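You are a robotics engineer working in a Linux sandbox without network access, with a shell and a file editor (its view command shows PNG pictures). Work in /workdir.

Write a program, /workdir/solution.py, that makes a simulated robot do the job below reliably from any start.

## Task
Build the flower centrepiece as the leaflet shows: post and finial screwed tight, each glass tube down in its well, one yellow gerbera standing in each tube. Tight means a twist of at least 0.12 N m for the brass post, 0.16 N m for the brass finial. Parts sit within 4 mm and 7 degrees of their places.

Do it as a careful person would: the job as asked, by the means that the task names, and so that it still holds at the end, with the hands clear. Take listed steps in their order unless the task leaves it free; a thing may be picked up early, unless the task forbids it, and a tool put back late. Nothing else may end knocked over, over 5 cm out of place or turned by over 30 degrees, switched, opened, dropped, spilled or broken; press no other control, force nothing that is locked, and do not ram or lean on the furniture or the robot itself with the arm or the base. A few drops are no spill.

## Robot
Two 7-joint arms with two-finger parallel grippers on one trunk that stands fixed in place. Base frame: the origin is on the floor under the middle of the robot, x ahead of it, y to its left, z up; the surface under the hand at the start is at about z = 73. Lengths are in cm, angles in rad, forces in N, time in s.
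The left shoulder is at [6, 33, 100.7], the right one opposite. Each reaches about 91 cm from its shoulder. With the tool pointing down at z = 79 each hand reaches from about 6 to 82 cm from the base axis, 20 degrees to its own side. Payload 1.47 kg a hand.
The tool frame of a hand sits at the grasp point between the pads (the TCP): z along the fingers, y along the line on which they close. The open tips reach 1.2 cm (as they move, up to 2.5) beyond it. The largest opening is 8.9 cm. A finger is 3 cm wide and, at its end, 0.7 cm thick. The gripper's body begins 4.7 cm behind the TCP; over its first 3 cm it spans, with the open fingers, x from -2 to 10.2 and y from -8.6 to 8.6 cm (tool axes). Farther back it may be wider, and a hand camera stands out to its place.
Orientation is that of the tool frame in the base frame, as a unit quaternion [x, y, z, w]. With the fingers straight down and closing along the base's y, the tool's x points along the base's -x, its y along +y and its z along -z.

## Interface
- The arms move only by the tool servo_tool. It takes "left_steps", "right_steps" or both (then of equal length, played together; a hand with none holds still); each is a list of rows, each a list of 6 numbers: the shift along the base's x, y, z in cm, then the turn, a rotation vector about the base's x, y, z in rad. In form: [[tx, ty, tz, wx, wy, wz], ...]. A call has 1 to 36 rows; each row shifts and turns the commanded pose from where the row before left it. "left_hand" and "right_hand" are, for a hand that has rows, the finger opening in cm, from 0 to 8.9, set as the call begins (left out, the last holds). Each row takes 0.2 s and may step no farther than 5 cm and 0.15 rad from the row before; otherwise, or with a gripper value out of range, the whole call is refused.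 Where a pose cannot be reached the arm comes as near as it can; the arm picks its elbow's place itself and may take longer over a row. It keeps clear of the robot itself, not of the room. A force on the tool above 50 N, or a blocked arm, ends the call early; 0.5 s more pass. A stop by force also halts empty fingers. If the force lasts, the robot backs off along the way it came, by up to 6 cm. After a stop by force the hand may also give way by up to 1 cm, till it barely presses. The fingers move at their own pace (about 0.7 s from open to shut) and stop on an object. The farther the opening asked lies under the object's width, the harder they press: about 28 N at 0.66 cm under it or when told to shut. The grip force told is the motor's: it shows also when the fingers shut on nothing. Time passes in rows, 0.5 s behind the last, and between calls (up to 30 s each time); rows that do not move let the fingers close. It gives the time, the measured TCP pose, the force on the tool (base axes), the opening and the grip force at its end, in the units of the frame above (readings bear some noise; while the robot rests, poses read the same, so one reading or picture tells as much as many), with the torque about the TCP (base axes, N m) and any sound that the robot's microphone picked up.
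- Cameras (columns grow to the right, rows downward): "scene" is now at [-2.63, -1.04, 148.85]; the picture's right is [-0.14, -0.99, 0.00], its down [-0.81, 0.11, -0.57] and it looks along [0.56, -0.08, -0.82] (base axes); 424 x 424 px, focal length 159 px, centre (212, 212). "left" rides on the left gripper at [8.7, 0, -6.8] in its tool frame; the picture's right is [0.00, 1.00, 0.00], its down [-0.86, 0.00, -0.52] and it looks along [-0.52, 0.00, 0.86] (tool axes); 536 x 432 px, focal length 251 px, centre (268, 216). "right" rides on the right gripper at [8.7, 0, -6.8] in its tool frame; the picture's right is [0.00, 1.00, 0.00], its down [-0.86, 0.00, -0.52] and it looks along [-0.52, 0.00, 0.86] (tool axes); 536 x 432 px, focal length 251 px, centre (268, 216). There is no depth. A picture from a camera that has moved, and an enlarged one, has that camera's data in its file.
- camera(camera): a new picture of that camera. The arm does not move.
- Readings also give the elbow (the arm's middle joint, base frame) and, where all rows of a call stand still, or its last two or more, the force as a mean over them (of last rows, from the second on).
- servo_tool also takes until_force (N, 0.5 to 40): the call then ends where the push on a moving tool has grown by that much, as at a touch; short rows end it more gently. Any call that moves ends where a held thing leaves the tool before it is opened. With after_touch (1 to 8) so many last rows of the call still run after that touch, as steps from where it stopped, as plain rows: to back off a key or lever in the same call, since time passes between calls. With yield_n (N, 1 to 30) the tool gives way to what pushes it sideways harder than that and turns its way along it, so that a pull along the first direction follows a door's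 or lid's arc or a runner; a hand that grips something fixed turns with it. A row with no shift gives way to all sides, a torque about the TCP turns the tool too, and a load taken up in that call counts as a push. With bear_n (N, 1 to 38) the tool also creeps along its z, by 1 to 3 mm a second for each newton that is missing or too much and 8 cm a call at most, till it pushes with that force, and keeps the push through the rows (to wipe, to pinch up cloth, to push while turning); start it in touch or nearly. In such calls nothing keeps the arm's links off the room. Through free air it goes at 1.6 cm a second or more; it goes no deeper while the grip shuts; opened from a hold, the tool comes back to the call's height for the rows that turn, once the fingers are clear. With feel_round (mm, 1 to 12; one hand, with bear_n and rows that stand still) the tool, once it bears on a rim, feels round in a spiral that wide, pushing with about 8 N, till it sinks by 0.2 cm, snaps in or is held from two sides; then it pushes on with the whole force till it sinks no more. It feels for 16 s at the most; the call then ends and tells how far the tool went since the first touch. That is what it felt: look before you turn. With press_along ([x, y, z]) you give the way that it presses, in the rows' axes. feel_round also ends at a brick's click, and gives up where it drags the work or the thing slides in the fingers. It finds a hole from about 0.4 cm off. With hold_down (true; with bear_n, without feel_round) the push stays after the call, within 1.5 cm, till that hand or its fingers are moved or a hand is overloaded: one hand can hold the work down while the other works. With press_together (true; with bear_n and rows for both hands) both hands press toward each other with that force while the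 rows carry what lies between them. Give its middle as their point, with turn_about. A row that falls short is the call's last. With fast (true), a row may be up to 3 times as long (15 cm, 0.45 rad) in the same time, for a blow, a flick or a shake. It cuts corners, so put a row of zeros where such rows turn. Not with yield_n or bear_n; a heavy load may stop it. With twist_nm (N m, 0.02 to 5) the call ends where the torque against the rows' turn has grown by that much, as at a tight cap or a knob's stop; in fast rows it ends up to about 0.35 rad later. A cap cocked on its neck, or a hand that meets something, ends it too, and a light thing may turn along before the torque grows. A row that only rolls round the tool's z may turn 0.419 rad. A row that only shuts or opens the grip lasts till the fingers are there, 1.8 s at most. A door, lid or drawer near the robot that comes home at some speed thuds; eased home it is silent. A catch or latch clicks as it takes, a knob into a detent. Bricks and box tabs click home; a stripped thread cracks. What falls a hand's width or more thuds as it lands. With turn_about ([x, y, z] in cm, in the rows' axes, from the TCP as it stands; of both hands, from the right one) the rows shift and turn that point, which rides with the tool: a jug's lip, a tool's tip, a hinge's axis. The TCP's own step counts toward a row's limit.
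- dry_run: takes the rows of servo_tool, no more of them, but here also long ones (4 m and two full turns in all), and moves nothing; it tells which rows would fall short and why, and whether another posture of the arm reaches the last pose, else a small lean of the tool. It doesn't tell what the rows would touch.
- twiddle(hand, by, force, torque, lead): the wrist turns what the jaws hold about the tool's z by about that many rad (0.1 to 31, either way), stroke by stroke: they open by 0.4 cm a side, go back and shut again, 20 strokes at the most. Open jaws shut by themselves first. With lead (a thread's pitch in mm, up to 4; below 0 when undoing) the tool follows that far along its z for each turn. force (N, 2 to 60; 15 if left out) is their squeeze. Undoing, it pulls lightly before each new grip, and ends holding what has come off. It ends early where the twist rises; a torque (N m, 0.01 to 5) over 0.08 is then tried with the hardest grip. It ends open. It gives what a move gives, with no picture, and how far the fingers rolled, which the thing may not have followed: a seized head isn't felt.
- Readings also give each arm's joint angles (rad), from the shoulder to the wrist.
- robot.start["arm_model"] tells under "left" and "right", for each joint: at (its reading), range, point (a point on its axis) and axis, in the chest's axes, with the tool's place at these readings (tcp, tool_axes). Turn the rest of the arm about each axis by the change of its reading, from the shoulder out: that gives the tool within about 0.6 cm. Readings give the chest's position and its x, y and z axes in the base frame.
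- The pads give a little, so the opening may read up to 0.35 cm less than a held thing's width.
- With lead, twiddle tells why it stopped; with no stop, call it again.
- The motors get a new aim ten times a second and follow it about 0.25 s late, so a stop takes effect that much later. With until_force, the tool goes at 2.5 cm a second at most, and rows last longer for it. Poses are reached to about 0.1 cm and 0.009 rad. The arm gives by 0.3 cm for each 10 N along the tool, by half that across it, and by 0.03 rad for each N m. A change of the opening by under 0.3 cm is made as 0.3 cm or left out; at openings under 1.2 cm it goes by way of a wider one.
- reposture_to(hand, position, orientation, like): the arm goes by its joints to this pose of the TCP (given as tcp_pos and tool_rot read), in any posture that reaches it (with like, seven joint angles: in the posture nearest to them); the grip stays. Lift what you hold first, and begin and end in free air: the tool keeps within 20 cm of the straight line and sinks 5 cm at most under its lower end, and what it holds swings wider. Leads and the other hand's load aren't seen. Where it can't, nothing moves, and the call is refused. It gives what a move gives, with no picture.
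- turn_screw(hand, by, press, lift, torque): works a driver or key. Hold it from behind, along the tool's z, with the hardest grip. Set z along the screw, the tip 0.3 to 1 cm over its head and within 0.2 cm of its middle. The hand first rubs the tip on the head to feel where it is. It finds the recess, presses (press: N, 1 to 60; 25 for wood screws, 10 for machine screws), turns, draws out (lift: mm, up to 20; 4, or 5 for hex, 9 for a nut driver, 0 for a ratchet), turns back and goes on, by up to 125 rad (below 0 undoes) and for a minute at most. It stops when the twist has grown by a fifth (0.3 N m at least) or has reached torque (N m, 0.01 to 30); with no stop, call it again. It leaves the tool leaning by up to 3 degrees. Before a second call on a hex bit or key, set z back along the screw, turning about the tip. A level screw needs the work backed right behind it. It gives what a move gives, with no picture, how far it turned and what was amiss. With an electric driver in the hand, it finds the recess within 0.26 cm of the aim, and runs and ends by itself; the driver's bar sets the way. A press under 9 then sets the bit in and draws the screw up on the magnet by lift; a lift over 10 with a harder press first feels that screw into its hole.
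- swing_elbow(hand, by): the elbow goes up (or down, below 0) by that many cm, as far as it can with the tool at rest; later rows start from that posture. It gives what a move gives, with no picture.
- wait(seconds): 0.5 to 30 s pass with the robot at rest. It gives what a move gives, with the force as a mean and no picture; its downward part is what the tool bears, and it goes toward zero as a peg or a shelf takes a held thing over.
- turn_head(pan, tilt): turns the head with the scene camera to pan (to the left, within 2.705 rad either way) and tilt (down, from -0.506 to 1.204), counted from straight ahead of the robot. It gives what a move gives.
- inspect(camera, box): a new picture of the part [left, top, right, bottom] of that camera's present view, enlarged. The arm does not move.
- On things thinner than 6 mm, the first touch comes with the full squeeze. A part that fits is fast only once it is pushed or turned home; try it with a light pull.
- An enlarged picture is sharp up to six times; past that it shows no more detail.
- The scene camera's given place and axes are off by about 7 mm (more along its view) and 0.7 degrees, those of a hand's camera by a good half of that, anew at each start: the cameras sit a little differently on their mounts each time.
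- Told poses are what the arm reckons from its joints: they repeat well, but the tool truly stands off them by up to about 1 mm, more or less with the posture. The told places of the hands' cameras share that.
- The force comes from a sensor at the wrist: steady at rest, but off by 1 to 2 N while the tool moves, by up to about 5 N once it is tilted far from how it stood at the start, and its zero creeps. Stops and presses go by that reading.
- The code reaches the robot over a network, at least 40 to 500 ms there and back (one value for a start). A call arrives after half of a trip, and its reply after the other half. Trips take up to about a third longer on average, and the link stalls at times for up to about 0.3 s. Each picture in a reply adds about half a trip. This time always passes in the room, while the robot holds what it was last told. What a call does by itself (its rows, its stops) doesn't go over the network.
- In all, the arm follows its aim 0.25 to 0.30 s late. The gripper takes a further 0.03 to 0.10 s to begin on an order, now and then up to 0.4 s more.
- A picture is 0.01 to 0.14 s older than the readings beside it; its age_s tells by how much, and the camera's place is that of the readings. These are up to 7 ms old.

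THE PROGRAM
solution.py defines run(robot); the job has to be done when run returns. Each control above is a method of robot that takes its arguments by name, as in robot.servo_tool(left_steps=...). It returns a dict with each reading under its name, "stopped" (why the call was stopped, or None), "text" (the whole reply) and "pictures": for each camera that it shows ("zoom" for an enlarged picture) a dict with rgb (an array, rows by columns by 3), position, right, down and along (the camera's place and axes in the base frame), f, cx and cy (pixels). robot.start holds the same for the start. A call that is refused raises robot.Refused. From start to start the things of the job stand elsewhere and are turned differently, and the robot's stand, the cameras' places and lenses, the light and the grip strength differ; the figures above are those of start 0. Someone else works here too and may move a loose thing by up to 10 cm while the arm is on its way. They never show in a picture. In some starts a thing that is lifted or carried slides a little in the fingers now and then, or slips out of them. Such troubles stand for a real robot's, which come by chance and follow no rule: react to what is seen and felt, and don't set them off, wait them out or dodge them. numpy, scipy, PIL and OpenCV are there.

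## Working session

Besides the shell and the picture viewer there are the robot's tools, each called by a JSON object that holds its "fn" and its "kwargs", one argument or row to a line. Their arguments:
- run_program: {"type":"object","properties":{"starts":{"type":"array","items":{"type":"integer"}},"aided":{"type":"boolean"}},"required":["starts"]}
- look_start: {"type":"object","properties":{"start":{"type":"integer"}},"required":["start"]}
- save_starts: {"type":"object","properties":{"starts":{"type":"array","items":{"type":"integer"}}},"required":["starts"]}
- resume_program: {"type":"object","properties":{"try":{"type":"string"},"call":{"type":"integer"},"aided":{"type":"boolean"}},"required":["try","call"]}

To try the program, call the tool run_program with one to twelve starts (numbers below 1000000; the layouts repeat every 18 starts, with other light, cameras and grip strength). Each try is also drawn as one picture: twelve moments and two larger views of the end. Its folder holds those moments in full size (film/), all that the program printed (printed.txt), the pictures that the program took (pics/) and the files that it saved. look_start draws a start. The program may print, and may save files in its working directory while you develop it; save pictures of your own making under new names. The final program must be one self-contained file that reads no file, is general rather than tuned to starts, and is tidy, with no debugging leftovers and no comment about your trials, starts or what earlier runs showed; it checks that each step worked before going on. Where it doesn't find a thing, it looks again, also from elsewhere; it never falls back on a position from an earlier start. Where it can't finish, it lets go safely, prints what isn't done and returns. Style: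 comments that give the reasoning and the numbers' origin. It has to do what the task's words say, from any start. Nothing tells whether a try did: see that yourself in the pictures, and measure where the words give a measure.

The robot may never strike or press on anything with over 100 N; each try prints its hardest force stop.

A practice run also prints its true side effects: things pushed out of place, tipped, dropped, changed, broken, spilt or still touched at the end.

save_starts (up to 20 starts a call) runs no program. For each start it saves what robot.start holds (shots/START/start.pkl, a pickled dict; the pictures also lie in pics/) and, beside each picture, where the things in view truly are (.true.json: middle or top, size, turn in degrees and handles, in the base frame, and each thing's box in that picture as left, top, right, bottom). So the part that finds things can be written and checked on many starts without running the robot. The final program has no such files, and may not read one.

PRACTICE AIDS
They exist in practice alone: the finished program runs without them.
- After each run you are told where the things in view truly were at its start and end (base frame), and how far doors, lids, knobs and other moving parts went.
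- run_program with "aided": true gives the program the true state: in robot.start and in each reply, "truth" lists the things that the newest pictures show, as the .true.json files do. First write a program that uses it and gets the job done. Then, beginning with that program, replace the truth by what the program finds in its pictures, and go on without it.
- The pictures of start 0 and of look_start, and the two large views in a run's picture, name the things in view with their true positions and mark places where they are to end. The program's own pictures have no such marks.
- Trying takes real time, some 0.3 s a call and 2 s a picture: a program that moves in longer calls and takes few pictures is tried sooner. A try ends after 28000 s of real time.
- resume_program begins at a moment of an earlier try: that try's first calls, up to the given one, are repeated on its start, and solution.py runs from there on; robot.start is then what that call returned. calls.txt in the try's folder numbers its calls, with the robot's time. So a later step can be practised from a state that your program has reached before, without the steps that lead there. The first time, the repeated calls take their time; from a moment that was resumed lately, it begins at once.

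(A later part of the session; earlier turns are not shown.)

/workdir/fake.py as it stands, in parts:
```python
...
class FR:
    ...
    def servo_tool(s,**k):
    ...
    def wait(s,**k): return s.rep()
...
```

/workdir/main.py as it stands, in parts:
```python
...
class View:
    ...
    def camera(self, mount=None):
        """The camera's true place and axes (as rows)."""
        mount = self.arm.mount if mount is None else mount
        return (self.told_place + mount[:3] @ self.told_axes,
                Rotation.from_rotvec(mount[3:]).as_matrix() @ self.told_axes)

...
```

View /workdir/view/a.png

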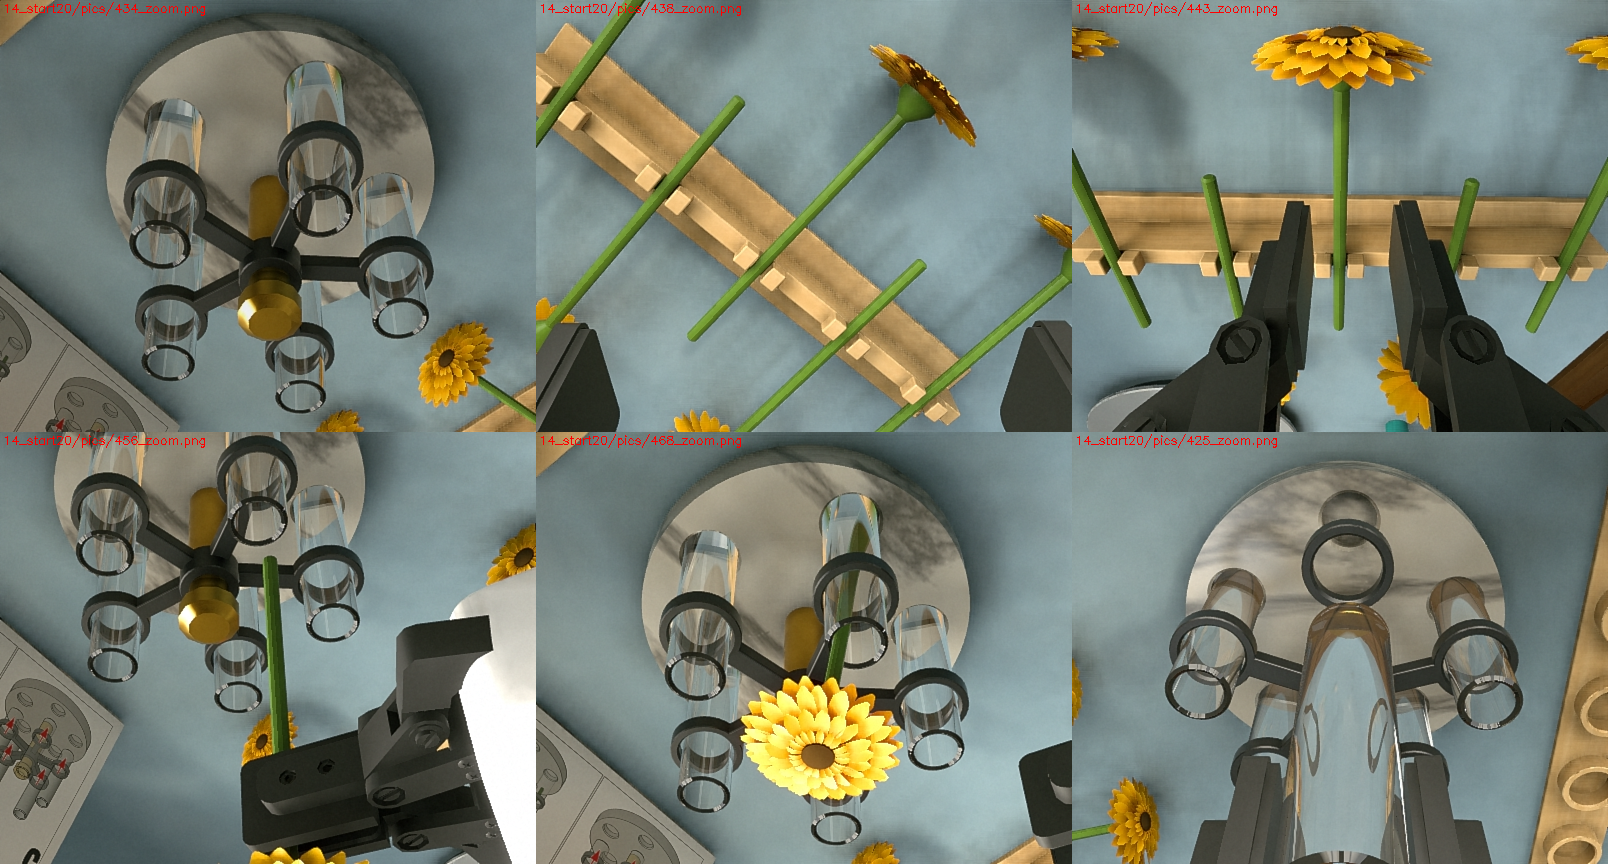

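```bash
cd /workdir && cat > solution.py <<'E'
import numpy as np
def run(robot):
    def tr(w):
        t=robot.camera(camera='right').get('truth')
        print(w,[(x['centre'],x['tilt'],x['foot_top_z'],x['size']) for x in t if 'gerbera' in x['name'] and x['tilt']<45],[x['centre'] for x in t if 'glass' in x['name'] and abs(x['centre'][0]-54.5)<1 and x['centre'][1]<-24])
    tr('held')
    r=robot.servo_tool(left_steps=[[0]*6],left_hand=2.7); tr('open')
    robot.wait(seconds=2); tr('later')
    from scipy.spatial.transform import Rotation as R
    z=R.from_quat(r['left_tool_rot']).as_matrix()[:,2]
    for i in range(4):
        robot.servo_tool(left_steps=[[*(-z*0.8),0,0,0]]*2); tr('back')
    robot.wait(seconds=5); tr('later')
    robot.wait(seconds=30); tr('later')
E
sed -n '410,417p' runs/014_start20/calls.txt | cut -c1-200
```

```text
410 1003.6 s servo_tool
411 1005.3 s servo_tool
412 1006.8 s servo_tool
413 1012.8 s servo_tool
414 1014.2 s servo_tool
415 1017.6 s servo_tool
416 1019.1 s servo_tool
417 1020.6 s wait
```

{"fn": "resume_program", "kwargs": {
  "try": "014_start20",
  "call": 413,
  "aided": true
}}

```text
start 20: the program ran to its end; ended at 1067 s after 17 calls; force stops 0; side effects: none; picture: runs/019_start20/film.png
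truly, at the start (base frame, cm): marble foot middle [59.4, -22.2, 74.5], turned -2.0 degrees; five-ring tube holder middle [63.7, -51.6, 73.8], turned 2.0 degrees; glass flower tube middle [45.2, -21.0, 78.0], turned -86.0 degrees; glass flower tube middle [51.5, -50.4, 78.0], turned -110.0 degrees; glass flower tube middle [72.2, -39.7, 78.0], turned -71.0 degrees; glass flower tube middle [44.6, -54.2, 78.0], turned -44.0 degrees; glass flower tube middle [51.1, -56.4, 78.0], turned 137.0 degrees; yellow silk gerbera middle [44.4, -1.7, 75.9], turned -60.0 degrees; yellow silk gerbera middle [48.2, 5.4, 75.9], turned 120.0 degrees; yellow silk gerbera middle [55.1, 1.0, 75.9], turned -60.0 degrees; yellow silk gerbera middle [58.9, 8.2, 75.9], turned 120.0 degrees; yellow silk gerbera middle [65.7, 3.8, 75.9], turned -60.0 degrees; brass post middle [34.1, -37.1, 74.1], turned 137.0 degrees; brass finial middle [49.9, -44.3, 74.4], turned 60.0 degrees; wooden tube stand middle [54.0, -37.8, 73.8], turned -90.0 degrees; wooden flower rest middle [54.3, 3.9, 74.6], turned -75.0 degrees
truly, at the end (base frame, cm): marble foot middle [59.4, -22.3, 74.5], turned -2.0 degrees; five-ring tube holder middle [60.0, -22.3, 81.1], turned -2.0 degrees; glass flower tube middle [61.5, -16.7, 79.0], turned -57.0 degrees; glass flower tube middle [54.5, -25.6, 79.0], turned -65.0 degrees; glass flower tube middle [54.7, -18.5, 79.0], turned -71.0 degrees; glass flower tube middle [65.3, -22.4, 79.0], turned -44.0 degrees; glass flower tube middle [60.9, -28.1, 79.0], turned 107.0 degrees; yellow silk gerbera middle [44.4, -1.7, 75.9], turned -60.0 degrees; yellow silk gerbera middle [48.2, 5.4, 75.9], turned 120.0 degrees; yellow silk gerbera middle [54.9, -25.8, 82.5],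 turned -8.0 degrees; yellow silk gerbera middle [58.9, 8.2, 75.9], turned 120.0 degrees; yellow silk gerbera middle [65.7, 3.8, 75.9], turned -60.0 degrees; brass post middle [59.4, -22.3, 78.9], turned -87.0 degrees; brass finial middle [59.4, -22.3, 83.3], turned -49.0 degrees; wooden tube stand middle [54.0, -37.8, 73.8], turned -90.0 degrees; wooden flower rest middle [54.3, 3.9, 74.6], turned -75.0 degrees
held [([54.5, -25.5, 82.6], 1, [74.4, 90.8], [5.7, 6.0, 16.4])] [[54.5, -25.6, 79.0]]
open [([54.9, -25.8, 82.5], 8, [73.9, 91.2], [5.7, 6.0, 16.4])] [[54.5, -25.6, 79.0]]
later [([54.9, -25.8, 82.5], 8, [73.9, 91.2], [5.7, 6.0, 16.4])] [[54.5, -25.6, 79.0]]
back [([54.9, -25.8, 82.5], 8, [73.9, 91.2], [5.7, 6.0, 16.4])] [[54.5, -25.6, 79.0]]
back [([54.9, -25.8, 82.5], 8, [73.9, 91.2], [5.7, 6.0, 16.4])] [[54.5, -25.6, 79.0]]
back [([54.9, -25.8, 82.5], 8, [73.9, 91.2], [5.7, 6.0, 16.4])] [[54.5, -25.6, 79.0]]
back [([54.9, -25.8, 82.5], 8, [73.9, 91.2], [5.7, 6.0, 16.4])] [[54.5, -25.6, 79.0]]
later [([54.9, -25.8, 82.5], 8, [73.9, 91.2], [5.7, 6.0, 16.4])] [[54.5, -25.6, 79.0]]
later [([54.9, -25.8, 82.5], 8, [73.9, 91.2], [5.7, 6.0, 16.4])] [[54.5, -25.6, 79.0]]
```

```bash
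cd /workdir && cat > solution.py <<'E'
import numpy as np
from scipy.spatial.transform import Rotation as R
def run(robot):
    def tr(w):
        t=robot.camera(camera='right').get('truth')
        print(w,[(x['centre'],x['tilt'],x['foot_top_z']) for x in t if 'gerbera' in x['name'] and x['tilt']<45])
    r=robot.wait(seconds=0.5)
    tcp=np.array(r['left_tcp_pos']); bottom=np.array([54.5,-25.55,74.4])
    out=np.array([-4.9,-3.3,0]); out/=np.linalg.norm(out)
    w=np.cross([0,0,1],out)*np.radians(3.2)
    r=robot.servo_tool(left_steps=[[0,0,0,*(w/4)]]*4+[[0]*6]*2,turn_about=list(map(float,bottom-tcp)))
    print(r['left_force'],r['left_tcp_pos'],tcp)
    tr('leant')
    r=robot.servo_tool(left_steps=[[0]*6],left_hand=2.7); tr('open')
    robot.wait(seconds=2); tr('later')
    z=R.from_quat(r['left_tool_rot']).as_matrix()[:,2]
    robot.servo_tool(left_steps=[[*(-z*0.8),0,0,0]]*8); tr('back')
    for i in range(4):
        robot.wait(seconds=30); tr('later')
E
```

```text
(no output)
```

{"fn": "resume_program", "kwargs": {
  "try": "014_start20",
  "call": 413,
  "aided": true
}}

```text
start 20: the program ran to its end; ended at 1154 s after 17 calls; force stops 0; side effects: none; picture: runs/020_start20/film.png
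truly, at the start (base frame, cm): marble foot middle [59.4, -22.2, 74.5], turned -2.0 degrees; five-ring tube holder middle [63.7, -51.6, 73.8], turned 2.0 degrees; glass flower tube middle [45.2, -21.0, 78.0], turned -86.0 degrees; glass flower tube middle [51.5, -50.4, 78.0], turned -110.0 degrees; glass flower tube middle [72.2, -39.7, 78.0], turned -71.0 degrees; glass flower tube middle [44.6, -54.2, 78.0], turned -44.0 degrees; glass flower tube middle [51.1, -56.4, 78.0], turned 137.0 degrees; yellow silk gerbera middle [44.4, -1.7, 75.9], turned -60.0 degrees; yellow silk gerbera middle [48.2, 5.4, 75.9], turned 120.0 degrees; yellow silk gerbera middle [55.1, 1.0, 75.9], turned -60.0 degrees; yellow silk gerbera middle [58.9, 8.2, 75.9], turned 120.0 degrees; yellow silk gerbera middle [65.7, 3.8, 75.9], turned -60.0 degrees; brass post middle [34.1, -37.1, 74.1], turned 137.0 degrees; brass finial middle [49.9, -44.3, 74.4], turned 60.0 degrees; wooden tube stand middle [54.0, -37.8, 73.8], turned -90.0 degrees; wooden flower rest middle [54.3, 3.9, 74.6], turned -75.0 degrees
truly, at the end (base frame, cm): marble foot middle [59.4, -22.3, 74.5], turned -2.0 degrees; five-ring tube holder middle [60.0, -22.3, 81.1], turned -2.0 degrees; glass flower tube middle [61.5, -16.7, 79.0], turned -57.0 degrees; glass flower tube middle [54.5, -25.6, 79.0], turned -65.0 degrees; glass flower tube middle [54.7, -18.5, 79.0], turned -71.0 degrees; glass flower tube middle [65.3, -22.4, 79.0], turned -44.0 degrees; glass flower tube middle [60.9, -28.1, 79.0], turned 107.0 degrees; yellow silk gerbera middle [44.4, -1.7, 75.9], turned -60.0 degrees; yellow silk gerbera middle [48.2, 5.4, 75.9], turned 120.0 degrees; yellow silk gerbera middle [53.9, -25.9, 82.6],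 turned -9.0 degrees; yellow silk gerbera middle [58.9, 8.2, 75.9], turned 120.0 degrees; yellow silk gerbera middle [65.7, 3.8, 75.9], turned -60.0 degrees; brass post middle [59.4, -22.3, 78.9], turned -87.0 degrees; brass finial middle [59.4, -22.3, 83.3], turned -49.0 degrees; wooden tube stand middle [54.0, -37.8, 73.8], turned -90.0 degrees; wooden flower rest middle [54.3, 3.9, 74.6], turned -75.0 degrees
[-0.5, 0.1, 0.2] [52.48, -25.76, 86.61] [ 53.16 -25.32  86.64]
leant [([54.0, -25.9, 82.6], 3, [74.2, 90.9])]
open [([53.9, -25.9, 82.6], 3, [74.2, 91.0])]
later [([53.9, -25.9, 82.6], 3, [74.2, 91.0])]
back [([53.9, -25.9, 82.6], 3, [74.2, 91.0])]
later [([53.9, -25.9, 82.6], 3, [74.2, 91.0])]
later [([53.9, -25.9, 82.6], 3, [74.2, 91.0])]
later [([53.9, -25.9, 82.6], 3, [74.2, 91.0])]
later [([53.9, -25.9, 82.6], 3, [74.2, 91.0])]
```

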